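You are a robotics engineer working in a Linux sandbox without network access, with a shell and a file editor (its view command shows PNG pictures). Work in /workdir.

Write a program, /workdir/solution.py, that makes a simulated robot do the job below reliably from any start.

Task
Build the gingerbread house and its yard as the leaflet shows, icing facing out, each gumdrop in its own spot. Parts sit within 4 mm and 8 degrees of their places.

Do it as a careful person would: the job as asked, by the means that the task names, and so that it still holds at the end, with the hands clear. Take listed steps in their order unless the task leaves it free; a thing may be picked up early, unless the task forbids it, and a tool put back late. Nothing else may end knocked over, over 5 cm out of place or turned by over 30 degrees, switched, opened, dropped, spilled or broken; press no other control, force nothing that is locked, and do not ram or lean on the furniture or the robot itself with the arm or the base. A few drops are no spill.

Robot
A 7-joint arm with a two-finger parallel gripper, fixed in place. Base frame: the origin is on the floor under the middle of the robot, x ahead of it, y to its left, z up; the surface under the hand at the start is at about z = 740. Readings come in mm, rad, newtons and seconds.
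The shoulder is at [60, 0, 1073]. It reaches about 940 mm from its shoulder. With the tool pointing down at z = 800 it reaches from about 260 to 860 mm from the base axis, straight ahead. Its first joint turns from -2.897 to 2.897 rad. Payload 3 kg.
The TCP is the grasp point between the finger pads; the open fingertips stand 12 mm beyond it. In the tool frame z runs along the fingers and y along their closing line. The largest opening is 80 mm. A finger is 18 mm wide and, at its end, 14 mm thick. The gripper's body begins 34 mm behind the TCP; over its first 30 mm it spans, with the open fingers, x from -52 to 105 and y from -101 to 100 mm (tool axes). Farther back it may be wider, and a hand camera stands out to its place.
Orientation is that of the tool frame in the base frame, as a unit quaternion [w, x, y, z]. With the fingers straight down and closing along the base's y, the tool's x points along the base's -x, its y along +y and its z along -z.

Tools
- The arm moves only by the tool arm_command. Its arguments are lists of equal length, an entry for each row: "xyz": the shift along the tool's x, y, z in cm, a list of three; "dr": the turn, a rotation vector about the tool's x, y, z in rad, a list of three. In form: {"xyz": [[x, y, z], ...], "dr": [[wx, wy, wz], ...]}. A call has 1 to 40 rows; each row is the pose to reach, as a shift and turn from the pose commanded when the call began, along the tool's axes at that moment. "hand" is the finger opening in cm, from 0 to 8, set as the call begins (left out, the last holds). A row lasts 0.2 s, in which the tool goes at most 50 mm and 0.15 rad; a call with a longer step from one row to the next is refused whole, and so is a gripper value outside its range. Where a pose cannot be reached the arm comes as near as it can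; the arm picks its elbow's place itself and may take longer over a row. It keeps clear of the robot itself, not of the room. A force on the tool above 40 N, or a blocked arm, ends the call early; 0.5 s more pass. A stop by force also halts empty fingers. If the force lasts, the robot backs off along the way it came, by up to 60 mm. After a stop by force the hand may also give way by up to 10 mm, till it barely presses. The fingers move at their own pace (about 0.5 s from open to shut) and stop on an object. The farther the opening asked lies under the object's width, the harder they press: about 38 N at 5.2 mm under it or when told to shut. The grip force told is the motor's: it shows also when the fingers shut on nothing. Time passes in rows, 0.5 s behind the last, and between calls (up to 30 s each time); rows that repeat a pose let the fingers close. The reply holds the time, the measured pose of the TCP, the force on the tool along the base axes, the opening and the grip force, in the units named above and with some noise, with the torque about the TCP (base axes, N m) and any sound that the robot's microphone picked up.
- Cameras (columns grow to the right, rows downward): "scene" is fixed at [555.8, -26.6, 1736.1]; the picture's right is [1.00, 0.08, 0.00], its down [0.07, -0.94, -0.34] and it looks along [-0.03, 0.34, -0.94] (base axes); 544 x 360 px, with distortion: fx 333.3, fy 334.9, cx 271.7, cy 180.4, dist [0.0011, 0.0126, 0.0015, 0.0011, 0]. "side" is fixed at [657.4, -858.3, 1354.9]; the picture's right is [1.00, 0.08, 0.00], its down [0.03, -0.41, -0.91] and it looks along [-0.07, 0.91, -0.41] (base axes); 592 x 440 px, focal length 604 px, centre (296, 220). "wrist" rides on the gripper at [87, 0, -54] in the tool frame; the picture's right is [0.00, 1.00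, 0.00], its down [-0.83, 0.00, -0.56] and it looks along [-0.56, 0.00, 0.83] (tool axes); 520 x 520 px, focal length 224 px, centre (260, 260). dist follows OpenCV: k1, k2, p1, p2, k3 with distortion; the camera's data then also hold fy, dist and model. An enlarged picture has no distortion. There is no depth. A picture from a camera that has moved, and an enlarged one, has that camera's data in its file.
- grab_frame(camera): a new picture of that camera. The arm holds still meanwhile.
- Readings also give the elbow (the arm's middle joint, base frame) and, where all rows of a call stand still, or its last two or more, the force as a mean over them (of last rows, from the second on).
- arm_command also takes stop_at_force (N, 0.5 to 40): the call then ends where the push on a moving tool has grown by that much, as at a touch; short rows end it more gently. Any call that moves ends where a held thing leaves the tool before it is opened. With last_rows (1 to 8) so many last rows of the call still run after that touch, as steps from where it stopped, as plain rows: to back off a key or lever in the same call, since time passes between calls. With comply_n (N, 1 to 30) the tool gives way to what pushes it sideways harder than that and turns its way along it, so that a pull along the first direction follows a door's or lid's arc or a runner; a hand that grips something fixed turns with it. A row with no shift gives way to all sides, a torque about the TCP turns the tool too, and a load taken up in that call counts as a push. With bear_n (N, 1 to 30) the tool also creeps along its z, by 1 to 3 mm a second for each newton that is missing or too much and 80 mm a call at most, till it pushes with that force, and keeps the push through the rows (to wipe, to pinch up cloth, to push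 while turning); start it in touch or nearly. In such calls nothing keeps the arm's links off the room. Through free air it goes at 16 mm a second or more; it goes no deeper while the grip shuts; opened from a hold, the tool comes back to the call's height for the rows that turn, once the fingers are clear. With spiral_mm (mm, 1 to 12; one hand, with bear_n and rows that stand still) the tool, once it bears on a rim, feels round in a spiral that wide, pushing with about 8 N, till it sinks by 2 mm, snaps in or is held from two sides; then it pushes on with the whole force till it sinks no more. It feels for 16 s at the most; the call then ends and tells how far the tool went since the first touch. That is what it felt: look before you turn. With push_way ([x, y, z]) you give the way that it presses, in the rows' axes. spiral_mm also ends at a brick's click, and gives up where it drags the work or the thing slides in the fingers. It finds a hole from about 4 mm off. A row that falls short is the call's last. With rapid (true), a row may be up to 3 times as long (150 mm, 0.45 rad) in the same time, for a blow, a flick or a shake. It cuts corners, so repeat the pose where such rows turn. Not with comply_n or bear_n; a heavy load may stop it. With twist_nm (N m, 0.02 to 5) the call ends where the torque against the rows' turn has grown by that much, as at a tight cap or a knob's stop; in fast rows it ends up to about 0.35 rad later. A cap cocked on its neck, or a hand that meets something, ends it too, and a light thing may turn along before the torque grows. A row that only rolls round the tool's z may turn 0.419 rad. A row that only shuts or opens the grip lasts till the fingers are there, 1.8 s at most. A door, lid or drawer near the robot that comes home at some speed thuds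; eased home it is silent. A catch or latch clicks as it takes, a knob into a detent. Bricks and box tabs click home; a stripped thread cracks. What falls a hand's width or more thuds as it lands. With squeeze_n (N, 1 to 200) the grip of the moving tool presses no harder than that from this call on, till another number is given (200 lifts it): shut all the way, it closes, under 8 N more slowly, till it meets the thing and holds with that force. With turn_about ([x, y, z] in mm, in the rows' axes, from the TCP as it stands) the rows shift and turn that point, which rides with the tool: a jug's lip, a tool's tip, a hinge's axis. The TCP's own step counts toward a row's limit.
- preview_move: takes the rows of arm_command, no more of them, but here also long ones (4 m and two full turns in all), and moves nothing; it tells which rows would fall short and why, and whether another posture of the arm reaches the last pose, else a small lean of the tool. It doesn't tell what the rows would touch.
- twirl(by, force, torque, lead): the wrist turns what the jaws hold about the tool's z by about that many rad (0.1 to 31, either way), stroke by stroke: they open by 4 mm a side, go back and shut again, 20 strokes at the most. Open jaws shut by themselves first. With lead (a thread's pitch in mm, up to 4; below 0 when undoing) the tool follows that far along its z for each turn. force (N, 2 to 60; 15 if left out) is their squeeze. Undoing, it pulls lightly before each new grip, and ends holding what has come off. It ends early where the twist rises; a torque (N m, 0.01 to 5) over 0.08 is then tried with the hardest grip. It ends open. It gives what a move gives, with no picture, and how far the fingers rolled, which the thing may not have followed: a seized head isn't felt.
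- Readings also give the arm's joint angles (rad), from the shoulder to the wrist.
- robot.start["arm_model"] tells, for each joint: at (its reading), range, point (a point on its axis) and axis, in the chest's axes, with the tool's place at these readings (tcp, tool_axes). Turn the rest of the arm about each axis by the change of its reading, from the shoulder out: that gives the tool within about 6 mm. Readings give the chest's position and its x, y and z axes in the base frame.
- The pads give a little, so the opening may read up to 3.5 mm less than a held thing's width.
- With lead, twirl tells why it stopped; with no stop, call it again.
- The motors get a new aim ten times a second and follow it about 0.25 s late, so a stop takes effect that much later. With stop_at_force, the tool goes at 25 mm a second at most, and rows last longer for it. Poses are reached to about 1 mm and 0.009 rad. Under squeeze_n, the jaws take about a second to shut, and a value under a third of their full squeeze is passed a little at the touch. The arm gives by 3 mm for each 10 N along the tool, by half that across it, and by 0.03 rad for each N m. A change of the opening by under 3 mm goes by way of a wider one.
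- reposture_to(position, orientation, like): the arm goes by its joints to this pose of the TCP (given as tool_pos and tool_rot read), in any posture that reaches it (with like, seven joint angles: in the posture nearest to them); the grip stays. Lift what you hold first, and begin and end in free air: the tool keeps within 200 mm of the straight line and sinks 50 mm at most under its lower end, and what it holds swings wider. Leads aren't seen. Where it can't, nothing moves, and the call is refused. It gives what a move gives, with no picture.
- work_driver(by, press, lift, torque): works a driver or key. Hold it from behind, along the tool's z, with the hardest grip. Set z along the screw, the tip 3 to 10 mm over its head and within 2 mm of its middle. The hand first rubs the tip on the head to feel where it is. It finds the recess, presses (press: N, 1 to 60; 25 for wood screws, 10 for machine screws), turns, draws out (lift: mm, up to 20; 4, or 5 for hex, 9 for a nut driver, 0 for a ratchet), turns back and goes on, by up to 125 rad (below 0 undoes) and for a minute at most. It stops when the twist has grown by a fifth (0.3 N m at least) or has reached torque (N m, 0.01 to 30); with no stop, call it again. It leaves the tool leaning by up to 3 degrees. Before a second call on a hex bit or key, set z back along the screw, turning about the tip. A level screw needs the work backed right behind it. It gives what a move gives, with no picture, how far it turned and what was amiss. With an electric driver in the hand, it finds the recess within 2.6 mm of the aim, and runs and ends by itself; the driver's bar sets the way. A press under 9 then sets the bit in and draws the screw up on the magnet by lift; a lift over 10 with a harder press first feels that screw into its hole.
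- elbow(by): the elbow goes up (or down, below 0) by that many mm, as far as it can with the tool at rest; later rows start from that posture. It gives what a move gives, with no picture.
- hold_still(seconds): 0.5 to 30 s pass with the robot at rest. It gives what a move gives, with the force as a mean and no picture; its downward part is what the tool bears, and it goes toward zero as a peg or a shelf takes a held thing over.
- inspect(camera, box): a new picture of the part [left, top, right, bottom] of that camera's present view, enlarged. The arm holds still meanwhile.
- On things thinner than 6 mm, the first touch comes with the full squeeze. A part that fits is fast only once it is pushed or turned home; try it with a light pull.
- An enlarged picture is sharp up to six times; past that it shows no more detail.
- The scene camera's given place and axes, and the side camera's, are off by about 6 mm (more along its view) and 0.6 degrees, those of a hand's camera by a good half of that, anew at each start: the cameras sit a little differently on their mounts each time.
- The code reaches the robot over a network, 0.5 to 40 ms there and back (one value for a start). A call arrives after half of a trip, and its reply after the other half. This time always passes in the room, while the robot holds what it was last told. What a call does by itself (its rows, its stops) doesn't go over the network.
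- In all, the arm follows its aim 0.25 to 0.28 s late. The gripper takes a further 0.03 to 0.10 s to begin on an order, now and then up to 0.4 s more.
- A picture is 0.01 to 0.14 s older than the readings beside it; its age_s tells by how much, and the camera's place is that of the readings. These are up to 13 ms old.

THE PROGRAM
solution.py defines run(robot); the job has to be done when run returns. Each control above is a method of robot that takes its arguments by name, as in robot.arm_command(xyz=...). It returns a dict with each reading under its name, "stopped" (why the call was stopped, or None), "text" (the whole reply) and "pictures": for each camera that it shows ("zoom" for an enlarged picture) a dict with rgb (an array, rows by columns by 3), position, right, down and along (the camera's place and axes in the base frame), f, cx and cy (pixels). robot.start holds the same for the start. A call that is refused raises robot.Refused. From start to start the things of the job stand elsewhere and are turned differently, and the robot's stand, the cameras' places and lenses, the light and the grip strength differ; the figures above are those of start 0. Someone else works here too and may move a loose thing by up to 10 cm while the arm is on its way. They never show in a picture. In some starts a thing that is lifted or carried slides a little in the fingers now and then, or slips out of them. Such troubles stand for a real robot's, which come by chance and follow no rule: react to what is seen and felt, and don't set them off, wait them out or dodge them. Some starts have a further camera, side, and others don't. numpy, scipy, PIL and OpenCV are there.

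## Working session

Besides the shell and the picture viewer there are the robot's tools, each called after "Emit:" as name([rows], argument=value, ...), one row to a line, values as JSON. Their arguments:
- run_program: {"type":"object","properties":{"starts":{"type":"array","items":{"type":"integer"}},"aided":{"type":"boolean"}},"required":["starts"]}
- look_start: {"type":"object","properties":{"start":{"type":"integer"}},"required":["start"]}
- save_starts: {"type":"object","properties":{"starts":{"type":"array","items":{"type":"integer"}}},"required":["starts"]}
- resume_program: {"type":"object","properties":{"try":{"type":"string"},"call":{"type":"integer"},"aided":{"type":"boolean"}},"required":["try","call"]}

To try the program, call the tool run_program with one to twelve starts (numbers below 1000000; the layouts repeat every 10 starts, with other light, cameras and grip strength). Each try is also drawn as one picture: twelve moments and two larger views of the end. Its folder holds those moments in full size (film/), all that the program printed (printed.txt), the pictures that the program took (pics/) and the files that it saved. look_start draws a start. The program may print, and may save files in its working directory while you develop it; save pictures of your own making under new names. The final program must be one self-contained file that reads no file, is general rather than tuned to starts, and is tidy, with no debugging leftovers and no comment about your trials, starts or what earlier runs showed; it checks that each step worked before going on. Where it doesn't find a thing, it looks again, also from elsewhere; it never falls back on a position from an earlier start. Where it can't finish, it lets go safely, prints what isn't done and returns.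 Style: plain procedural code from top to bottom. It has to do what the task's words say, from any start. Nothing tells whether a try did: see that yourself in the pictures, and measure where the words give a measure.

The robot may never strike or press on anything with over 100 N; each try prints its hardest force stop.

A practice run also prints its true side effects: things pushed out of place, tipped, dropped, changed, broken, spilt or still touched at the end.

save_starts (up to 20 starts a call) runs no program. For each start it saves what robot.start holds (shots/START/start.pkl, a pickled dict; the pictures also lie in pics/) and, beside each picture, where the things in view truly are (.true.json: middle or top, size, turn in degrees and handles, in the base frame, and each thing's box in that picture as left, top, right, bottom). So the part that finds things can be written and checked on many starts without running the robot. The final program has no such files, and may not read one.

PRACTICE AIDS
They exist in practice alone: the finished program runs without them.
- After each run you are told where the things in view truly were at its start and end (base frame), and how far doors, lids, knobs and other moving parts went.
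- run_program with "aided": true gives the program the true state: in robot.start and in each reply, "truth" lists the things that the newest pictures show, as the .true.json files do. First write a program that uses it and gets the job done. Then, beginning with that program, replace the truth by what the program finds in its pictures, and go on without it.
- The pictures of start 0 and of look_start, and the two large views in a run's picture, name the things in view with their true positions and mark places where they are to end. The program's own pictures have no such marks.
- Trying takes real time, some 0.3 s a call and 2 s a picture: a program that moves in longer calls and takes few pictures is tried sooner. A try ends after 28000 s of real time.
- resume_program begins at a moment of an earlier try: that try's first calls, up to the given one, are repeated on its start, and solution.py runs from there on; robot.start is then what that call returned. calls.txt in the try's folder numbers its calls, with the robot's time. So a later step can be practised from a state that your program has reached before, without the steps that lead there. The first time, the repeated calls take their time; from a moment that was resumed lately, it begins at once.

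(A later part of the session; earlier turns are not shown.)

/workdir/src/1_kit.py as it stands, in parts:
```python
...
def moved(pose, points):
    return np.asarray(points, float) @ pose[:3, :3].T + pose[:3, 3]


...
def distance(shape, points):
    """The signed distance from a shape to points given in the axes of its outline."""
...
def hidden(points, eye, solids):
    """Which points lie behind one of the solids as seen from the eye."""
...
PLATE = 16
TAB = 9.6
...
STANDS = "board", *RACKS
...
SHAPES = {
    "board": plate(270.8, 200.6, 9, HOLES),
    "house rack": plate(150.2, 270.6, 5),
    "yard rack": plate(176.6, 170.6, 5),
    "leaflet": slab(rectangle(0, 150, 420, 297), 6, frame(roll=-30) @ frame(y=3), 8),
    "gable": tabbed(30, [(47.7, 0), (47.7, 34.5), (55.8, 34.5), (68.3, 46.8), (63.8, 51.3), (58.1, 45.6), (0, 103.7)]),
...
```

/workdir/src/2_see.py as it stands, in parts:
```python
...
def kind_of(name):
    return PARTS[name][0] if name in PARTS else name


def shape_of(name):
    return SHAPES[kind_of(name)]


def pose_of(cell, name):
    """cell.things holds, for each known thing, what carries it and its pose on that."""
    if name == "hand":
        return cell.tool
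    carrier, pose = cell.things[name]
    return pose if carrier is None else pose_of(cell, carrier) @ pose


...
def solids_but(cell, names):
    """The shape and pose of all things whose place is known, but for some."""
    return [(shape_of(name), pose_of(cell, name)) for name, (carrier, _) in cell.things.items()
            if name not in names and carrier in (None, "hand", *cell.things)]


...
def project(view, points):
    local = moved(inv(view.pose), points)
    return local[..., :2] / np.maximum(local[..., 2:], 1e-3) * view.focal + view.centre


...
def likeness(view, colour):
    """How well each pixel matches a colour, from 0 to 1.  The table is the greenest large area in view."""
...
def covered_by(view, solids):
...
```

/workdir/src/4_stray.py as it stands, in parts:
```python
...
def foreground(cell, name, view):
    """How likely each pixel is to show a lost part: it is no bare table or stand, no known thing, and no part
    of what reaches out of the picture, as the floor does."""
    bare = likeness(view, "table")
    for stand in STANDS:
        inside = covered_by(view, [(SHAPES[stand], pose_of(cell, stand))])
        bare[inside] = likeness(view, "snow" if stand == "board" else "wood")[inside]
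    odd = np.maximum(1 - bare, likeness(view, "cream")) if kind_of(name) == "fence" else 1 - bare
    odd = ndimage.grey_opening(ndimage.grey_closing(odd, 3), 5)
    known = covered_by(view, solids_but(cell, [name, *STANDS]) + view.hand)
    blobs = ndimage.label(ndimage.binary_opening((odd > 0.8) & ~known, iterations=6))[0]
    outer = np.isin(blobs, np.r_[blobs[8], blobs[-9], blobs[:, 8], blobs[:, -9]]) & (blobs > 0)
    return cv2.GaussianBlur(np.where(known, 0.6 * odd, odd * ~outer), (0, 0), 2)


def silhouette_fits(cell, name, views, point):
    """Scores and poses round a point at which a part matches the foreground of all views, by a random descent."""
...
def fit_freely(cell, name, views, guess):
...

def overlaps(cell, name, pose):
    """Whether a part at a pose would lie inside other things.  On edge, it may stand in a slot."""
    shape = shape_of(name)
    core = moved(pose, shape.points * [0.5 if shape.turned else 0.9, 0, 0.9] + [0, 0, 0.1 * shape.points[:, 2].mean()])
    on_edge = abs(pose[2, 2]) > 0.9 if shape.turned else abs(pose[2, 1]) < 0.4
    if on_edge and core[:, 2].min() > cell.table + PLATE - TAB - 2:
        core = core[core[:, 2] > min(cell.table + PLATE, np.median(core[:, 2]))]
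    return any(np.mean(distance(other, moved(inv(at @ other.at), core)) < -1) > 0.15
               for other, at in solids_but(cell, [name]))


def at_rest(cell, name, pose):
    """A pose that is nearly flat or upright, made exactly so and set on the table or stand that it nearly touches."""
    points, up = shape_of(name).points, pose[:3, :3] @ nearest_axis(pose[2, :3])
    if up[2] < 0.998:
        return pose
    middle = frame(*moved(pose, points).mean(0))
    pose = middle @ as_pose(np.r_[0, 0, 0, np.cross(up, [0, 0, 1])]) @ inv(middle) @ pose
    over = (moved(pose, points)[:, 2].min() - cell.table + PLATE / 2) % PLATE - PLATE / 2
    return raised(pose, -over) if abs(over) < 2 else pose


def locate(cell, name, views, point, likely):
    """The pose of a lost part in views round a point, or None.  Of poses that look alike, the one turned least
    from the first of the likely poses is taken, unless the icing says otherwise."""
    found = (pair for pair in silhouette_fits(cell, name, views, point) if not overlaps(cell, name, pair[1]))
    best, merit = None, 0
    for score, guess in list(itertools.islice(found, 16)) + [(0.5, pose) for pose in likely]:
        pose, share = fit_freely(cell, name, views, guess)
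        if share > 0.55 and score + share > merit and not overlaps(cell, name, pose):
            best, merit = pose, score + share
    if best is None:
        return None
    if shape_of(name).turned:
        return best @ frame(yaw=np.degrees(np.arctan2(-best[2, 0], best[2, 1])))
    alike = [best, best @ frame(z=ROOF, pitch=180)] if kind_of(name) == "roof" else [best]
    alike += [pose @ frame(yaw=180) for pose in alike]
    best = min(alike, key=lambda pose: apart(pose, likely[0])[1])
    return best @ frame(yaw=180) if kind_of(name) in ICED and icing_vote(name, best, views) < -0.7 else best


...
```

View /workdir/v/m.png

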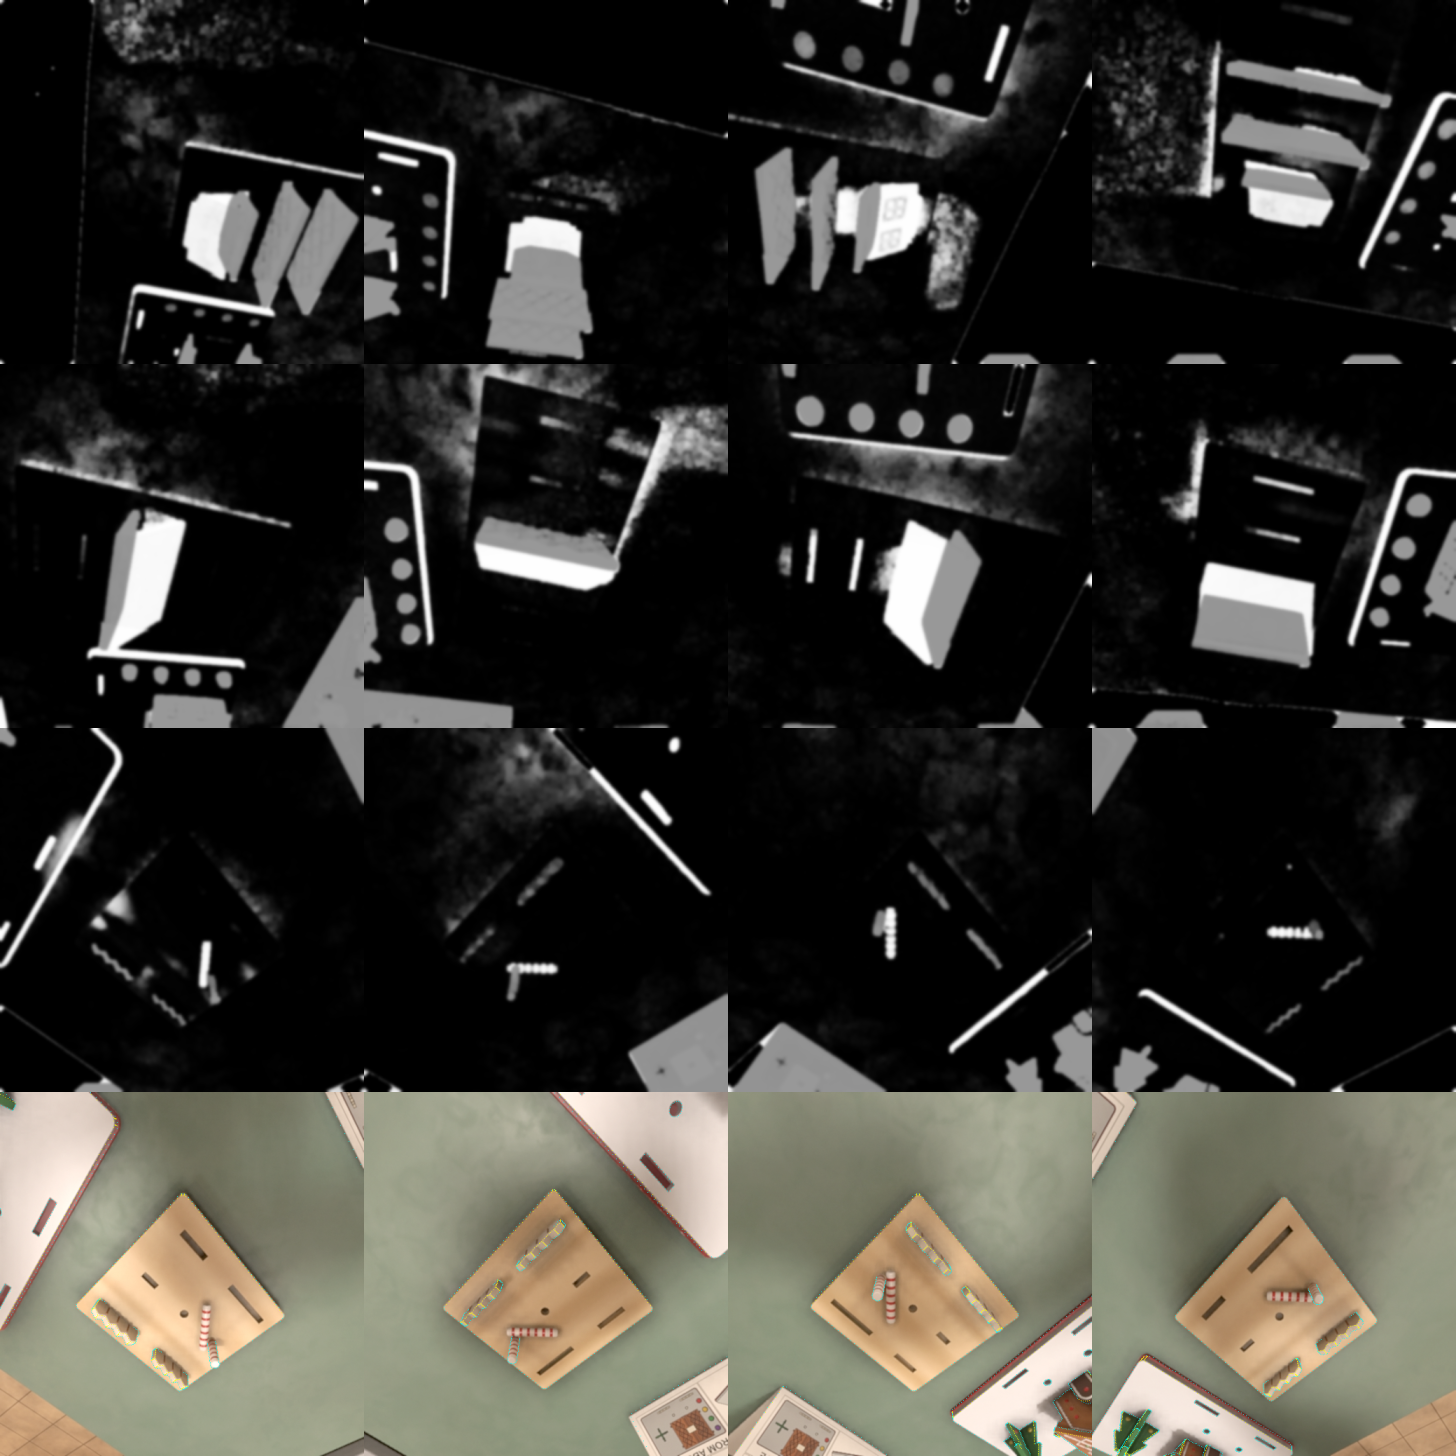

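```bash
cd /workdir && python3 - <<'E'
p='src/4_stray.py';s=open(p).read()
old=s[s.index('    bare = likeness(view, "table")'):s.index('    blobs = ndimage.label')]
s=s.replace(old,'''    bare, known = likeness(view, "table"), covered_by(view, solids_but(cell, [name, *STANDS]) + view.hand)
    for stand in STANDS:
        top = covered_by(view, [(SHAPES[stand], pose_of(cell, stand) @ np.diag([1, 1, 0, 1]))])
        known |= covered_by(view, [(SHAPES[stand], pose_of(cell, stand))]) & ~top
        bare[top] = likeness(view, "snow" if stand == "board" else "wood")[top]
    odd = np.maximum(1 - bare, likeness(view, "cream")) if kind_of(name) == "fence" else 1 - bare
    odd = ndimage.grey_opening(ndimage.grey_closing(odd, 3), 5)
''')
old=s[s.index('def overlaps'):s.index('def at_rest')]
s=s.replace(old,'''def overlap(cell, name, pose):
    """The share of a part at a pose that would lie inside another thing.  On edge, it may stand in a slot."""
    shape = shape_of(name)
    core = moved(pose, shape.points * [0.5 if shape.turned else 0.9, 0, 0.9] + [0, 0, 0.1 * shape.points[:, 2].mean()])
    on_edge = abs(pose[2, 2]) > 0.9 if shape.turned else abs(pose[2, 1]) < 0.4
    if on_edge and core[:, 2].min() > cell.table + PLATE - TAB - 2:
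        core = core[core[:, 2] > min(cell.table + PLATE, np.median(core[:, 2]))]
    return max(np.mean(distance(other, moved(inv(at @ other.at), core)) < -1) for other, at in solids_but(cell, [name]))


def in_sight(cell, name, pose, views):
    """The share of a part at a pose that the views would show."""
    points, shown = moved(pose, shape_of(name).points), []
    for view in views:
        framed = (abs(project(view, points) / view.rgb.shape[1::-1] - 0.5) < 0.5).all(1)
        shown.append(framed & ~hidden(points, view.pose[:3, 3], view.hand + solids_but(cell, [name, *STANDS])))
    return np.mean(shown)


''')
old=s[s.index('    found = (pair'):s.index('    if best is None:')]
s=s.replace(old,'''    found = (pair for pair in silhouette_fits(cell, name, views, point) if overlap(cell, name, pair[1]) < 0.4)
    best, merit = None, 0
    for score, guess in list(itertools.islice(found, 16)) + [(0.5, pose) for pose in likely]:
        pose, share = fit_freely(cell, name, views, guess)
        if share > 0.4:
            pose, share = fit_freely(cell, name, views, pose)
        if (share + max(score, 0.6) > 1.15 and score + share > merit and overlap(cell, name, pose) < 0.15
                and in_sight(cell, name, pose, views) > 0.4):
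            best, merit = pose, score + share
''')
open(p,'w').write(s)
E
export OMP_NUM_THREADS=1; time (python3 dev/lc.py 25,20,22,23 0 all > /tmp/a & python3 dev/lc.py 25,20,22,23 1 all >/tmp/b; wait; sort -k1,1 -s /tmp/a /tmp/b | sed 's/ share//' | paste - - | column -t -s $'\t')
```

```text
bash: column: command not found

real	6m20.564s
user	12m24.373s
sys	0m1.286s
```

```bash
cd /workdir && cat /tmp/a /tmp/b | sed 's/ share//; s/None False/-/; s/ [0-9]*$//' | awk '{k=$1; for(i=2;i<=NF;i++) if($i ~ /^[0-9]+$/){print k, $i, $0; break}}' | sort -k1,1 -k2,2n | cut -d' ' -f3- | paste -d'|' - - -
```

```text
20.20 back gable 53 0 err 0.6 tilt 0/0 0.79|20.20 front gable 94 0 err 0.5 tilt 34/34 0.79|20.20 left wall 138 0 err 0.5 tilt 108/108 0.69
20.20 right wall 253 0 err 1.2 tilt 90/90 0.64|20.20 door 678 0 err 3.1 tilt 93/90 0.52|20.20 door 697 0 -
20.20 door 705 1 -|20.21 back gable 56 0 err 1.1 tilt 0/0 0.82|20.21 front gable 103 0 err 0.9 tilt 0/0 0.8
20.21 door 208 0 err 0.1 tilt 1/0 0.83|20.21 chimney 510 0 err 0.4 tilt 74/73 0.81|20.21 forked tree 568 0 err 0.5 tilt 91/90 0.82
20.21 pointed tree 589 0 err 0.9 tilt 105/105 0.73|20.21 right fence 721 0 err 0.7 tilt 11/11 0.68|20.24 front gable 91 0 err 0.6 tilt 91/90 0.69
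20.24 left wall 140 0 err 1.2 tilt 0/0 0.89|20.24 right wall 197 0 err 1.0 tilt 0/0 0.86|20.24 door 256 0 err 0.9 tilt 92/90 0.76
20.24 left roof 425 0 err 0.6 tilt 5/5 0.84|20.24 right roof 469 0 err 0.9 tilt 90/90 0.74|20.24 chimney 495 0 err 0.3 tilt 0/0 0.87
20.24 chimney 533 0 -|20.24 chimney 544 1 -|20.24 forked tree 566 0 err 1.2 tilt 0/0 0.75
20.24 left stick 635 0 err 0.4 tilt 91/90 0.61|20.24 right stick 685 0 err 1.0 tilt 88/90 0.62|20.25 back gable 57 0 err 0.5 tilt 7/7 0.81
20.25 left wall 130 0 err 0.6 tilt 0/0 0.9|20.25 right wall 177 0 err 0.9 tilt 0/0 0.86|20.25 door 234 0 err 1.0 tilt 0/0 0.8
20.25 left roof 410 0 err 0.5 tilt 5/5 0.76|20.25 pointed tree 517 0 err 1.0 tilt 104/104 0.64|20.25 left fence 658 0 err 1.0 tilt 91/90 0.69
22.37 right fence 530 0 err 0.6 tilt 12/12 0.7|23.35 left fence 523 0 err 0.6 tilt 11/11 0.62|25.50 left wall 108 0 err 0.7 tilt 50/50 0.75
25.50 left wall 117 1 -|25.50 left wall 127 2 -|25.50 left wall 135 3 -
25.50 left wall 143 4 -|25.50 left wall 158 0 err 0.7 tilt 51/50 0.71|25.50 left wall 169 1 -
25.50 left wall 177 2 -|25.50 left wall 185 3 -|25.50 left wall 193 4 -
25.50 left wall 201 5 -|25.50 left wall 220 0 err 0.4 tilt 90/90 0.72|25.50 left wall 235 0 err 1.0 tilt 91/90 0.74
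25.51 pointed tree 373 0 err 0.5 tilt 0/0 0.67|25.51 left stick 417 0 err 0.8 tilt 92/90 0.49|25.51 left stick 426 1 err 2.3 tilt 84/90 0.55
25.51 left fence 489 0 err 0.8 tilt 1/0 0.61|25.53 chimney 387 0 err 0.2 tilt 0/0 0.83|25.53 pointed tree 454 0 err 0.8 tilt 104/104 0.69
25.53 pointed tree 472 0 err 0.9 tilt 90/90 0.78|25.53 pointed tree 513 0 err 0.5 tilt 90/90 0.76|25.60 right wall 130 0 err 0.6 tilt 8/8 0.81
25.60 right stick 467 0 err 1.5 tilt 92/90 0.57|25.61 front gable 93 0 err 0.3 tilt 90/90 0.68|25.61 chimney 448 0 err 1.2 tilt 89/90 0.76
25.61 right stick 597 0 err 0.5 tilt 90/90 0.55|25.62 back gable 57 0 err 0.4 tilt 0/0 0.74|25.62 front gable 102 0 err 0.8 tilt 32/33 0.71
25.62 front gable 115 0 err 0.5 tilt 32/33 0.7|25.62 front gable 130 0 err 0.5 tilt 32/33 0.72|25.62 right wall 207 0 err 0.6 tilt 90/90 0.77
25.63 right wall 128 0 err 0.8 tilt 0/0 0.87|25.63 right fence 523 0 err 1.1 tilt 92/90 0.72|25.66 left roof 321 0 err 0.4 tilt 90/90 0.83
25.67 left roof 329 0 err 0.2 tilt 35/36 0.74|25.67 left roof 338 1 -|25.67 left roof 348 2 -
25.68 left wall 106 0 err 0.6 tilt 9/8 0.78|25.68 right wall 157 0 err 0.7 tilt 0/0 0.87|25.68 door 203 0 err 0.4 tilt 12/11 0.74
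25.68 left roof 377 0 err 0.6 tilt 90/90 0.77|25.69 right wall 137 0 err 0.4 tilt 91/90 0.74|25.74 door 174 0 err 1.5 tilt 1/0 0.71
25.74 pointed tree 439 0 err 0.4 tilt 0/0 0.71|25.74 left fence 546 0 err 0.6 tilt 1/0 0.6|
```

```bash
cd /workdir && ls && cat mk.sh && wc -l src/*.py && cat src/1_kit.py
```

```text
ck.py
dev
lg.py
mk.sh
mont.py
pics
rc.py
rs.py
runs
shots
show.py
slides.py
sm.py
solution.py
src
start0
v
#!/bin/sh
# mk.sh [clean | extra files...]
cd /workdir
if [ "$1" = clean ]; then cat src/*.py > solution.py; else cat src/*.py dev/debug.py "$@" > solution.py; fi
python3 -c "exec(open('solution.py').read())" && wc -l solution.py
  277 src/1_kit.py
  302 src/2_see.py
  166 src/3_move.py
  132 src/4_find.py
  182 src/4_stray.py
  525 src/5_build.py
 1584 total
"""Build the gingerbread house and its yard.

The kit is described by the outlines of its parts.  Things are found by colour, then measured by fitting
their outlines to the edges in the hand camera's pictures.  Lengths are in mm, poses are 4 x 4 matrices.
"""
import contextlib
import itertools
from types import SimpleNamespace

import cv2
import numpy as np
from numpy.linalg import inv, norm
from scipy import ndimage
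from scipy.optimize import least_squares
from scipy.spatial.transform import Rotation


# ---------------------------------------------------------------- poses

def frame(x=0, y=0, z=0, yaw=0, pitch=0, roll=0):
    """A pose from a place and from turns in degrees."""
    pose = np.eye(4)
    pose[:3, :3] = Rotation.from_euler("ZYX", [yaw, pitch, roll], degrees=True).as_matrix()
    pose[:3, 3] = x, y, z
    return pose


def as_pose(step):
    """A pose from six numbers: a shift and a rotation vector."""
    pose = np.eye(4)
    pose[:3, :3] = Rotation.from_rotvec(step[3:]).as_matrix()
    pose[:3, 3] = step[:3]
    return pose


def as_step(pose):
    return np.r_[pose[:3, 3], Rotation.from_matrix(pose[:3, :3]).as_rotvec()]


def moved(pose, points):
    return np.asarray(points, float) @ pose[:3, :3].T + pose[:3, 3]


def raised(pose, height):
    return frame(z=height) @ pose


def backed(tool, distance):
    """A tool pose drawn back as steeply as it can be without a shift along the fingers' closing line."""
    return frame(*distance * unit([0, 0, 1] - tool[2, 1] * tool[:3, 1])) @ tool


def upright(pose):
    return frame(*pose[:3, 3], yaw=np.degrees(np.arctan2(pose[1, 0], pose[0, 0])))


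def nearest_axis(vector):
    return np.eye(3)[abs(vector).argmax()] * np.sign(vector)


def unit(vectors):
    return vectors / (norm(vectors, axis=-1, keepdims=True) + 1e-12)


def apart(first, second):
    """The distance and the angle in degrees between two poses."""
    step = as_step(inv(first) @ second)
    return norm(step[:3]), np.degrees(norm(step[3:]))


# ---------------------------------------------------------------- shapes

CELL = 0.5      # grid of a shape's distance map
BORDER = 15     # how far that map reaches beyond the outline
BEVEL = 0.6     # radius of the parts' edges


def mirrored(half):
    return list(half) + [(-x, z) for x, z in reversed(half) if x > 0]


def arc(x, y, radius, start, end, count):
    angles = np.radians(np.linspace(start, end, count))
    return [(round(x + radius * np.cos(a), 6), y + radius * np.sin(a)) for a in angles]


def rectangle(x, y, width, height):
    return [(x + a * width / 2, y + b * height / 2) for a, b in ((1, -1), (1, 1), (-1, 1), (-1, -1))]


def circle(x, y, diameter):
    return arc(x, y, diameter / 2, 0, 342, 20)


def rounded(width, height, radius):
    corners = rectangle(0, 0, width - 2 * radius, height - 2 * radius)
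    return [p for k, (x, y) in enumerate(corners) for p in arc(x, y, radius, 90 * k - 90, 90 * k, 4)]


def spaced(start, end, spacing):
    count = max(1, int(round(norm(end - start) / spacing)))
    return start + (end - start) * ((np.arange(count) + 0.5) / count)[:, None]


def sides(outline):
    """Start, end, direction and outward normal of each side of an anticlockwise outline in x and z."""
    corners = np.insert(np.array(outline, float), 1, 0, axis=1)
    ends = np.roll(corners, -1, axis=0)
    ways = unit(ends - corners)
    return list(zip(corners, ends, ways, np.cross([0, 1, 0], ways)))


def solid(outline, thickness, turned, at):
    corners = np.array(outline, float)
    low, high = corners.min(0), corners.max(0)
    inside = np.zeros(((high - low + 2 * BORDER) / CELL + 1).astype(int)[::-1], np.uint8)
    cv2.fillPoly(inside, [np.round((corners - low + BORDER) / CELL).astype(np.int32)], 1)
    field = ndimage.distance_transform_edt(1 - inside) - ndimage.distance_transform_edt(inside) + inside
    return SimpleNamespace(field=field.T * CELL, turned=turned, at=at, edges=None,
                           low=np.insert(low, 1, -thickness / 2), high=np.insert(high, 1, thickness / 2))


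def slab(outline, thickness=6.75, at=np.eye(4), spacing=2.5, holes=()):
    """An outline in x and z with a thickness along y.  An edge sample is a point, a direction and two normals."""
    shape = solid(outline, thickness, False, at)
    back = np.array([0, 1.0, 0])
    rims, edges = sides(outline), []
    for k, (start, end, way, out) in enumerate(rims):
        for face in (back, -back):
            edges += [(p + face * thickness / 2, way, out, face) for p in spaced(start, end, spacing)]
        before = rims[k - 1][3]
        if before @ way < -0.4:
            across = back * (thickness / 2 - 1)
            edges += [(p, back, out, before) for p in spaced(start - across, start + across, spacing / 3)]
    for hole in holes:
        for start, end, way, _ in sides(hole):
            edges += [(p - back * thickness / 2, way, -back, -back) for p in spaced(start, end, 3)]
    shape.edges = np.array(edges) @ at[:3, :3].T
    shape.edges[:, 0] += at[:3, 3]
    shape.points = shape.edges[:, 0]
    return shape


def lathed(profile):
    """A convex profile of radii and heights, turned about z."""
    shape = solid(mirrored(profile), 2 * max(r for r, _ in profile), True, np.eye(4))
    shape.points = np.array([(x, y, z) for r, z in profile for x, y in arc(0, 0, r, 0, 350, 36)])
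    return shape


def plate(width, depth, radius, holes=()):
    """A board that lies on the table, with its origin in the middle of its top."""
    return slab(rounded(width, depth, radius), PLATE, frame(z=-PLATE / 2, roll=-90), 5, holes)


def tabbed(half_tab, half_outline):
    """A part with a tab, less the tab's chamfered tip."""
    return slab(mirrored([(half_tab, 0.9 - TAB), (half_tab, 0)] + half_outline))


def distance(shape, points):
    """The signed distance from a shape to points given in the axes of its outline."""
    x, y, z = np.moveaxis(points, -1, 0)
    flat = np.stack([np.hypot(x, y) if shape.turned else x, z], -1)
    cells = (flat - shape.low[::2] + BORDER) / CELL
    kept = np.clip(cells, 0, np.array(shape.field.shape) - 1)
    index = np.round(kept).astype(int)
    beside = shape.field[index[..., 0], index[..., 1]] + norm(cells - kept, axis=-1) * CELL
    if shape.turned:
        return beside
    before = abs(y) - shape.high[1]
    return np.where((beside > 0) & (before > 0), np.hypot(beside, before), np.maximum(beside, before))


def near_to(points, cloud):
    return points[((points > cloud.min(0) - BORDER) & (points < cloud.max(0) + BORDER)).all(1)]


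def gap(these, those):
    """The least distance between two lists of shapes with their poses, up to BORDER."""
    least = BORDER
    clouds = [[moved(pose, shape.points) for shape, pose in solids] for solids in (these, those)]
    for solids, own, other in ((these, *clouds), (those, *reversed(clouds))):
        points = near_to(np.vstack(other), np.vstack(own))
        for (shape, pose), cloud in zip(solids, own):
            near = near_to(points, cloud) if len(points) else ()
            if len(near):
                least = min(least, distance(shape, moved(inv(pose @ shape.at), near)).min())
    return least


def hidden(points, eye, solids):
    """Which points lie behind one of the solids as seen from the eye."""
    covered = np.zeros(len(points), bool)
    for shape, pose in solids:
        inward = inv(pose @ shape.at)
        start = moved(inward, points)
        ray = moved(inward, eye) - start + 1e-9
        crossings = np.sort([(shape.low - start) / ray, (shape.high - start) / ray], axis=0)
        enter, leave = crossings[0].max(1).clip(0), crossings[1].min(1).clip(max=1)
        hit = (enter < leave) & ~covered
        if hit.any():
            along = np.linspace(enter[hit], leave[hit], 30)[..., None]
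            covered[hit] = distance(shape, start[hit] + along * ray[hit]).min(0) < -0.6
    return covered


# ---------------------------------------------------------------- the kit and the leaflet's plan
# A part stands upright along its z with its icing toward -y.  Its origin is at the shoulder over its tab,
# or at its foot if it has no tab.

PLATE = 16
TAB = 9.6
RIDGE = 104
ROOF = 80.5
HOUSE = frame(-30, 35)
RACKS = "house rack", "yard rack"
STANDS = "board", *RACKS
SPOTS = {"purple": 75, "green": 34, "yellow": -7, "red": -48}

HOLES = ([rectangle(-30, y, 60.4, 7.4) for y in (80, -10)] + [rectangle(x, 35, 7.4, 52.4) for x in (-74.5, 14.5)]
         + [rectangle(x, -86, 40.4, 7.4) for x in (-85, 25)] + [circle(x, -47, 10.5) for x in (-61, 1)]
         + [rectangle(-30, -20.5, 20.4, 7.4), rectangle(88, 0, 36.4, 7.4)]
         + [circle(-118, y, 21) for y in SPOTS.values()])

BRANCHES = [(29.7, 0), (16.3, 35.9), (23.8, 35.9), (9.7, 63.5)]

SHAPES = {
    "board": plate(270.8, 200.6, 9, HOLES),
    "house rack": plate(150.2, 270.6, 5),
    "yard rack": plate(176.6, 170.6, 5),
    "leaflet": slab(rectangle(0, 150, 420, 297), 6, frame(roll=-30) @ frame(y=3), 8),
    "gable": tabbed(30, [(47.7, 0), (47.7, 34.5), (55.8, 34.5), (68.3, 46.8), (63.8, 51.3), (58.1, 45.6), (0, 103.7)]),
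    "wall": tabbed(26, [(40.8, 0), (40.8, 53.6)]),
    "door": tabbed(10, [(14.9, 0)] + arc(0, 27.7, 14.9, 0, 90, 9)),
    "fence": tabbed(20, [(29.9, 0), (29.9, 22), (22.5, 29.6), (15, 21.6), (7.5, 29.6), (0, 21.6)]),
    "forked tree": tabbed(18, BRANCHES + [(5.2, 63.5), (4.1, 62), (4.1, 35.4)]),
    "pointed tree": slab(mirrored([(4.1, 36.3), (4.1, 1.5), (5.2, 0)] + BRANCHES + [(14.8, 63.5), (0, 87.7)])),
    "roof": slab(rectangle(0, ROOF / 2, 117.5, ROOF)),
    "chimney": slab(mirrored([(0, 13.5), (13.2, 0), (15.8, 0), (15.8, 40.6)]), 21.7),
    "stick": lathed([(3.8, -10)] + [(5, z) for z in np.linspace(-8.8, 48.8, 12)] + [(3.8, 50)]),
    "gumdrop": lathed([(8.6, 0), (9.7, 1.1), (9.4, 7), (8.9, 13), (7.7, 17), (5.2, 19.8), (2.5, 20.8), (0.3, 21)]),
}


def roof_place(yaw):
    return HOUSE @ frame(z=RIDGE, yaw=yaw, roll=-45) @ frame(0, -3.5, -ROOF - 1)


# name: kind, the rack that holds it, its place in that rack, its place on the board
PARTS = {
    "back gable": ("gable", "house rack", frame(0, 115), HOUSE @ frame(0, 45, yaw=180)),
    "front gable": ("gable", "house rack", frame(0, 69), HOUSE @ frame(0, -45)),
    "left wall": ("wall", "house rack", frame(0, -115), HOUSE @ frame(-44.5, yaw=-90)),
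    "right wall": ("wall", "house rack", frame(0, -69), HOUSE @ frame(44.5, yaw=90)),
    "door": ("door", "yard rack", frame(-50, 0), HOUSE @ frame(0, -55.5)),
    **{f"{colour} gumdrop": ("gumdrop", None, None, frame(-118, y, -5)) for colour, y in SPOTS.items()},
    "left roof": ("roof", "house rack", frame(0, 23, -10), roof_place(-90)),
    "right roof": ("roof", "house rack", frame(0, -23, -10), roof_place(90)),
    "chimney": ("chimney", None, None, HOUSE @ frame(z=101)),
    "forked tree": ("forked tree", "yard rack", frame(-45, 60), frame(88, 0)),
    "pointed tree": ("pointed tree", "yard rack", frame(45, 60, -10), frame(88, 0, yaw=-90)),
    "left stick": ("stick", "yard rack", frame(5, 0), frame(-61, -47)),
    "right stick": ("stick", "yard rack", frame(55, 0), frame(1, -47)),
    "left fence": ("fence", "yard rack", frame(-45, -60), frame(-85, -86)),
    "right fence": ("fence", "yard rack", frame(45, -60), frame(25, -86)),
}

# The hand, in the tool's axes.
FINGER = slab([(0, 12), (0, -6), (9, -6), (18, -22), (12, -23), (12, -34), (27, -34), (27, -23), (14.3, -5),
               (14.3, 12)], 18.5, frame(yaw=90))
PALM = slab(mirrored([(32, -100), (21, -42), (18, -34)]), 202, spacing=5)
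FITTINGS = [slab(rectangle(-41, -67, 22, 35), 32),
            slab([(84, -79), (105, -66), (90, -48), (70, -62), (74, -69), (25, -87), (25, -96)], 24),
            lathed([(55, z) for z in range(-270, -99, 17)])]
# The forearm, in axes at the wrist: x toward the elbow and z along the wrist's hinge.
FOREARM = [lathed([(60, z) for z in range(-55, 116, 17)] + [(45, 130)]), slab(rectangle(130, 80, 200, 80), 80, spacing=8)]
```

```bash
cd /workdir && cat src/2_see.py
```

```text
# ---------------------------------------------------------------- where things are believed to be

def kind_of(name):
    return PARTS[name][0] if name in PARTS else name


def shape_of(name):
    return SHAPES[kind_of(name)]


def pose_of(cell, name):
    """cell.things holds, for each known thing, what carries it and its pose on that."""
    if name == "hand":
        return cell.tool
    carrier, pose = cell.things[name]
    return pose if carrier is None else pose_of(cell, carrier) @ pose


def carried_by(cell, carrier):
    return [name for name, (holder, _) in cell.things.items() if holder == carrier]


def solids_but(cell, names):
    """The shape and pose of all things whose place is known, but for some."""
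    return [(shape_of(name), pose_of(cell, name)) for name, (carrier, _) in cell.things.items()
            if name not in names and carrier in (None, "hand", *cell.things)]


def fingers(tool, opening):
    return [(FINGER, tool @ frame(yaw=yaw) @ frame(y=opening / 2)) for yaw in (0, 180)]


def whole_hand(tool, opening):
    return fingers(tool, opening) + [(shape, tool) for shape in [PALM] + FITTINGS]


# ---------------------------------------------------------------- pictures

def camera_pose(picture):
    axes = Rotation.from_matrix(np.c_[picture["right"], picture["down"], picture["along"]])
    return as_pose(np.r_[picture["position"], axes.as_rotvec()])


def make_view(picture, pose, hand=()):
    smooth = cv2.GaussianBlur(np.asarray(picture["rgb"], np.float32), (0, 0), 0.8)
    slopes = [cv2.Sobel(smooth, -1, dx, 1 - dx, scale=1 / 8) for dx in (1, 0)]
    return SimpleNamespace(rgb=smooth, slopes=slopes, pose=pose, hand=list(hand), focal=picture["f"],
                           centre=np.array([picture["cx"], picture["cy"]]) - 0.5)


def project(view, points):
    local = moved(inv(view.pose), points)
    return local[..., :2] / np.maximum(local[..., 2:], 1e-3) * view.focal + view.centre


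def sample(image, pixels, outside=0):
    pixels = np.clip(pixels, -9, 9999).astype(np.float32)
    return cv2.remap(image, pixels, None, cv2.INTER_LINEAR, borderValue=outside)


def look(cell, points=None):
    """A picture from the hand camera, enlarged round the given points."""
    pose, lens = cell.tool @ cell.mount, cell.robot.start["pictures"]["wrist"]
    size = min(np.shape(lens["rgb"])[:2])
    middle, half = np.full(2, size / 2), size / 2
    if points is not None:
        wide = SimpleNamespace(pose=pose, focal=lens["f"], centre=np.array([lens["cx"], lens["cy"]]))
        pixels = project(wide, points).clip(0, size)
        half = np.clip(np.ptp(pixels, axis=0).max() / 2 + 25, size / 8, half)
        middle = np.clip((pixels.min(0) + pixels.max(0)) / 2, half, size - half)
    reply = cell.robot.inspect(camera="wrist", box=np.r_[middle - half, middle + half].clip(0, size).tolist())
    hand = fingers(cell.tool @ frame(1, 0, 1), cell.reply["width"] - 1) + [(PALM, cell.tool @ frame(2, 0, 2))]
    return make_view(reply["pictures"]["zoom"], pose, hand)


def overview(cell):
    """An undistorted picture from the fixed camera over the table."""
    rows, columns = np.shape(cell.robot.start["pictures"]["scene"]["rgb"])[:2]
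    picture = cell.robot.inspect(camera="scene", box=[0, 0, columns, rows])["pictures"]["zoom"]
    return make_view(picture, camera_pose(picture))


# ---------------------------------------------------------------- finding things by colour
# A colour is log(red / green) and log(blue / green), less the table's: a stretch from pale to deep, and a spread.

COLOURS = {
    "table": ((0.02, 0.02), (0.13, -0.18), 0.09),
    "snow": ((0.16, 0.17), (0.22, 0.11), 0.06),
    "cream": ((0.19, 0.09), (0.28, -0.02), 0.06),
    "wood": ((0.31, -0.08), (0.5, -0.38), 0.08),
    "brown": ((0.6, -0.2), (1.1, -0.6), 0.16),
    "fir": ((-0.15, -0.4), (-0.45, -0.65), 0.14),
    "red": ((0.85, 0.05), (1.9, 0.1), 0.22),
    "green": ((-0.5, -0.4), (-1.3, -1.1), 0.2),
    "yellow": ((0.34, -0.8), (0.5, -2.4), 0.22),
    "purple": ((0.45, 0.55), (0.95, 1.25), 0.2),
}


def grid(xs, ys, z):
    return np.array([(x, y, z) for x in xs for y in ys], float)


def ring(width, depth, z, spacing=40):
    corners = np.array([(x, y, z) for x, y in rectangle(0, 0, width, depth)])
    return np.vstack([spaced(a, b, spacing) for a, b in zip(corners, np.roll(corners, 1, axis=0))])


def on_leaflet(xs, ups):
    return moved(frame(roll=60), grid(xs, ups, 0))


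# name: least score, search grid, turns to try, and points of the thing with their colour and their weight
PATTERNS = {
    "board": (0.7, 6, range(0, 180, 5), [
        ("snow", ring(254, 184, 0), 0.4), ("table", ring(300, 230, -8), 0.4),
        ("snow", grid((-50, 0, 50), (-30, 30), 0), 0.2)]),
    "house rack": (0.58, 6, range(0, 180, 5), [
        ("wood", ring(136, 256, 0), 0.35), ("table", ring(174, 294, -8), 0.35),
        ("brown", grid((-30, 30), range(-115, 116, 46), 35), 0.3)]),
    "yard rack": (0.65, 6, range(0, 360, 6), [
        ("wood", ring(162, 156, 0), 0.45), ("table", ring(200, 194, -8), 0.4),
        ("fir", grid((-55, -35, 35, 55), (60,), 25), 0.15)]),
    "leaflet": (0.7, 8, range(0, 360, 4), [
        ("snow", on_leaflet(range(-200, 201, 50), (8,)), 0.35),
        ("snow", on_leaflet((-202, -100, 0, 100, 202), (95, 180)), 0.15),
        ("table", grid(range(-200, 201, 80), (-16,), 0), 0.35), ("table", on_leaflet((-226, 226), (8,)), 0.15)]),
    "chimney": (0.65, 3, range(0, 180, 15), [
        ("cream", grid((-11, 0, 11), (-6, 6), 41), 0.7), ("cream", ring(46, 36, 41, 14), -0.7),
        ("table", ring(90, 90, 20, 30), 0.3)]),
    **{f"{colour} gumdrop": (0.65, 3, (0,), [
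        (colour, grid((-4, 0, 4), (-4, 0, 4), 10), 0.7), (colour, ring(36, 36, 10, 12), -0.7),
        ("table", ring(44, 44, 10, 14), 0.3)]) for colour in SPOTS},
}


def likeness(view, colour):
    """How well each pixel matches a colour, from 0 to 1.  The table is the greenest large area in view."""
    logs = np.log(view.rgb + 4)
    tint = logs[..., ::2] - logs[..., 1:2]
    lit = cv2.blur(tint, (5, 5))[view.rgb[..., 1] >= np.percentile(view.rgb[..., 1], 25)]
    greenness = -lit @ [0.62, 0.38]
    pale, deep, spread = COLOURS[colour]
    tint = tint - np.median(lit[greenness >= np.percentile(greenness, 80)], axis=0) - pale
    stretch = np.subtract(deep, pale)
    off = tint - np.clip(tint @ stretch / (stretch @ stretch), 0, 1)[..., None] * stretch
    return (1 / (1 + (norm(off, axis=-1) / spread) ** 4)).astype(np.float32)


def covered_by(view, solids):
    mask = np.zeros(view.rgb.shape[:2], np.uint8)
    for shape, pose in solids:
        points = moved(pose, shape.points)
        points = points[moved(inv(view.pose), points)[:, 2] > 5]
        if len(points):
            cv2.fillConvexPoly(mask, cv2.convexHull(project(view, points).astype(np.int32)), 1)
    return mask > 0


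def guesses(view, name, middle, reach, others):
    """The poses round a point at which a thing's colours match a view best, each with its score."""
    _, step, turns, pattern = PATTERNS[name]
    known = covered_by(view, others + view.hand)
    size = 2 * reach // step + 1
    pad = int(max(norm(points[:, :2], axis=1).max() for _, points, _ in pattern) / step) + 2
    ticks = (np.arange(size + 2 * pad) - pad) * step - reach
    floor = np.stack(np.meshgrid(ticks, ticks, [0], indexing="ij"), -1)[:, :, 0] + middle
    layers = []
    for colour, points, weight in pattern:
        match = np.where(known, np.float32(0.2), likeness(view, colour))
        for height in np.unique(points[:, 2]):
            layer = sample(match, project(view, floor + [0, 0, height]), 0.2) * (weight / len(points))
            layers.append((layer, points[points[:, 2] == height]))
    best, best_turn = np.zeros((size, size), np.float32), np.zeros((size, size))
    for turn in turns:
        score = np.zeros_like(best)
        for layer, points in layers:
            for i, j, _ in np.round(moved(frame(yaw=turn), points) / step).astype(int) + pad:
                score += layer[i:i + size, j:j + size]
        best_turn[score > best] = turn
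        best = np.maximum(best, score)
    floor = floor[pad:-pad, pad:-pad]
    for _ in range(2):
        peak = np.unravel_index(best.argmax(), best.shape)
        yield best[peak], frame(*floor[peak], yaw=best_turn[peak])
        best[norm(floor - floor[peak], axis=-1) < 12 * step] = 0


# ---------------------------------------------------------------- measuring things by their edges

def slab_edges(shape, eye):
    """Points, directions and weights of the edges that face the eye.  Creases count less than silhouettes."""
    point, way, first, second = np.moveaxis(shape.edges, 1, 0)
    sight = unit(eye - point)
    facing = np.stack([(first * sight).sum(1), (second * sight).sum(1)])
    cosine = (first * second).sum(1, keepdims=True)
    crease = (facing.min(0) > 0.03) & (cosine[:, 0] < 0.99)
    grazed = unit(np.cross(way, sight))
    grazed *= np.sign((grazed * (first + second)).sum(1, keepdims=True))
    out = np.where((facing.min(0) > 0.03)[:, None], unit(first + second), grazed)
    point = point + BEVEL * (out - (first + second) / (1 + cosine))
    seen = facing.max(0) > 0.03
    return point[seen], way[seen], np.where(crease, 0.3, 1)[seen]


def lathed_edges(shape, eye):
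    """Points, directions and weights along the silhouette of a turned shape."""
    ahead = unit(shape.points.mean(0) - eye)
    rays = shape.points - eye
    flat = rays @ np.linalg.svd(ahead[None])[2][1:].T / (rays @ ahead)[:, None]
    hull = cv2.convexHull((1000 * flat).astype(np.float32), returnPoints=False).ravel()
    hull = np.r_[hull, hull[0]]
    length = np.r_[0, np.cumsum(norm(np.diff(flat[hull], axis=0), axis=1))]
    stations = np.linspace(0, length[-1], 60, endpoint=False)
    point = np.stack([np.interp(stations, length, axis) for axis in shape.points[hull].T], -1)
    return point, unit(np.roll(point, 1, axis=0) - np.roll(point, -1, axis=0)), np.ones(len(point))


def edge_profiles(view, members, pose, others, span):
    """For each edge sample in sight: how strong an edge the picture has across it, pixel by pixel, how many
    pixels it moves with each of the pose's six freedoms, and its weight.  span is how far the pose may be off."""
    eye, found = view.pose[:3, 3], []
    for shape, at in members:
        point, way, weight = (lathed_edges if shape.turned else slab_edges)(shape, moved(inv(pose @ at), eye))
        found.append((moved(at, point), way @ at[:3, :3].T, weight))
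    local, way, weight = (np.concatenate(column) for column in zip(*found))
    pixel = project(view, moved(pose, local))
    seen = ((pixel > 3) & (pixel < np.array(view.rgb.shape[1::-1]) - 4)).all(1)
    seen[seen] = ~hidden(moved(pose, local[seen]), eye, view.hand + others + [(s, pose @ at) for s, at in members])
    if not seen.any():
        return None
    local, way, weight, pixel = local[seen], way[seen], weight[seen], pixel[seen]
    along = unit(project(view, moved(pose, local + 0.1 * way)) - pixel)
    across = along[:, ::-1] * [-1, 1]
    rates = np.stack([((project(view, moved(pose @ as_pose(step), local)) - pixel) * across).sum(1) / 1e-4
                      for step in 1e-4 * np.eye(6)], -1)
    reach = int(min(norm(rates * span, axis=1).max() * 1.5, 150)) + 6
    line = pixel[:, None] + np.arange(-reach, reach + 1)[:, None] * across[:, None]
    slope = np.stack([sample(image, line) for image in view.slopes], -1)
    strength = (norm(np.einsum("nscd,nd->nsc", slope, across), axis=-1)
                - 0.7 * norm(np.einsum("nscd,nd->nsc", slope, along), axis=-1)).clip(0)
    brightness = sample(view.rgb, line[:, reach - 3:reach + 4]).mean((1, 2))
    return strength / (1.5 + 0.04 * brightness)[:, None], rates, weight


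def best_shift(profiles, span):
    """The step within the span, on a grid, that lays the most samples on edges."""
    steps = np.array(list(itertools.product(*[np.linspace(-s, s, 13) if s else [0] for s in span])))
    score = 0
    for strength, rates, weight in profiles:
        blur = np.median(norm(rates * span, axis=1)) / 12 + 0.5
        offsets = np.arange(-int(3 * blur), int(3 * blur) + 1)
        response = ndimage.grey_dilation(strength / (1 + strength), structure=-0.1 * (offsets[None] / blur) ** 2)
        index = np.round(steps @ rates.T + strength.shape[1] // 2).astype(int).clip(0, strength.shape[1] - 1)
        score = score + response[np.arange(len(weight)), index] @ weight
    return steps[np.argmax(score - 0.3 * norm(steps / (span + 1e-9), axis=1))]


def nearest_edges(strength, window):
    """The offset in pixels and the clearness, from 0 to 1, of the best edge near the middle of each profile."""
    left, middle, right = strength[:, :-2], strength[:, 1:-1], strength[:, 2:]
    offsets = np.arange(middle.shape[1]) - middle.shape[1] // 2
    clear = middle / (1 + middle) * ((middle > left) & (middle >= right))
    chosen = np.arange(len(middle)), np.argmax(clear ** 2 * np.exp(-0.5 * (offsets / window) ** 2), axis=1)
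    fraction = 0.5 * (right - left)[chosen] / np.maximum((2 * middle - left - right)[chosen], 1e-6)
    return offsets[chosen[1]] + fraction.clip(-0.5, 0.5), clear[chosen]


def freedoms(x=0, y=0, z=0, roll=0, pitch=0, yaw=0):
    return np.r_[x, y, z, np.radians([roll, pitch, yaw])]


def fit(views, members, pose, others, span, play=None, telling=(1, 1, 1)):
    """Fit a rigid group of shapes to views.  The pose is searched within span, then refined within play.
    Returns the pose and the share of the edges in sight that were found.  For that share, an edge counts
    the more, the more it tells about shifts along the telling axes."""
    play = span if play is None else play
    searching, rounds, share = span.any(), 3, 0
    while rounds:
        profiles = [edge_profiles(view, members, pose, others, span * searching) for view in views]
        profiles = [profile for profile in profiles if profile]
        if sum(len(weight) for _, _, weight in profiles) < 12:
            return pose, 0
        rates, weight = (np.concatenate([profile[k] for profile in profiles]) for k in (1, 2))
        if searching:
            pose = pose @ as_pose(best_shift(profiles, span))
            span = span / 3
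            searching = np.median(norm(rates * span, axis=1)) > 2
            continue
        offset, clear = np.concatenate([nearest_edges(profile[0], rounds) for profile in profiles], axis=1)
        slopes, step = rates * play, np.zeros(6)
        for scale in (rounds, 1, 0.7, 0.5, 0.5):
            trust = weight * clear ** 2 / (1 + ((offset - slopes @ step) / scale) ** 2)
            step = np.linalg.solve(slopes.T * trust @ slopes + np.eye(6), slopes.T * trust @ offset)
        pose = pose @ as_pose(step * play)
        near = np.maximum(1.2, 0.4 * norm(rates[:, :3], axis=1))
        share = np.average(np.clip(5 * clear - 1.5, 0, 1) * np.exp(-((offset - slopes @ step) / near) ** 2),
                           weights=weight * (0.1 + norm(unit(rates[:, :3]) * telling, axis=1)))
        rounds -= 1
    return pose, share
```

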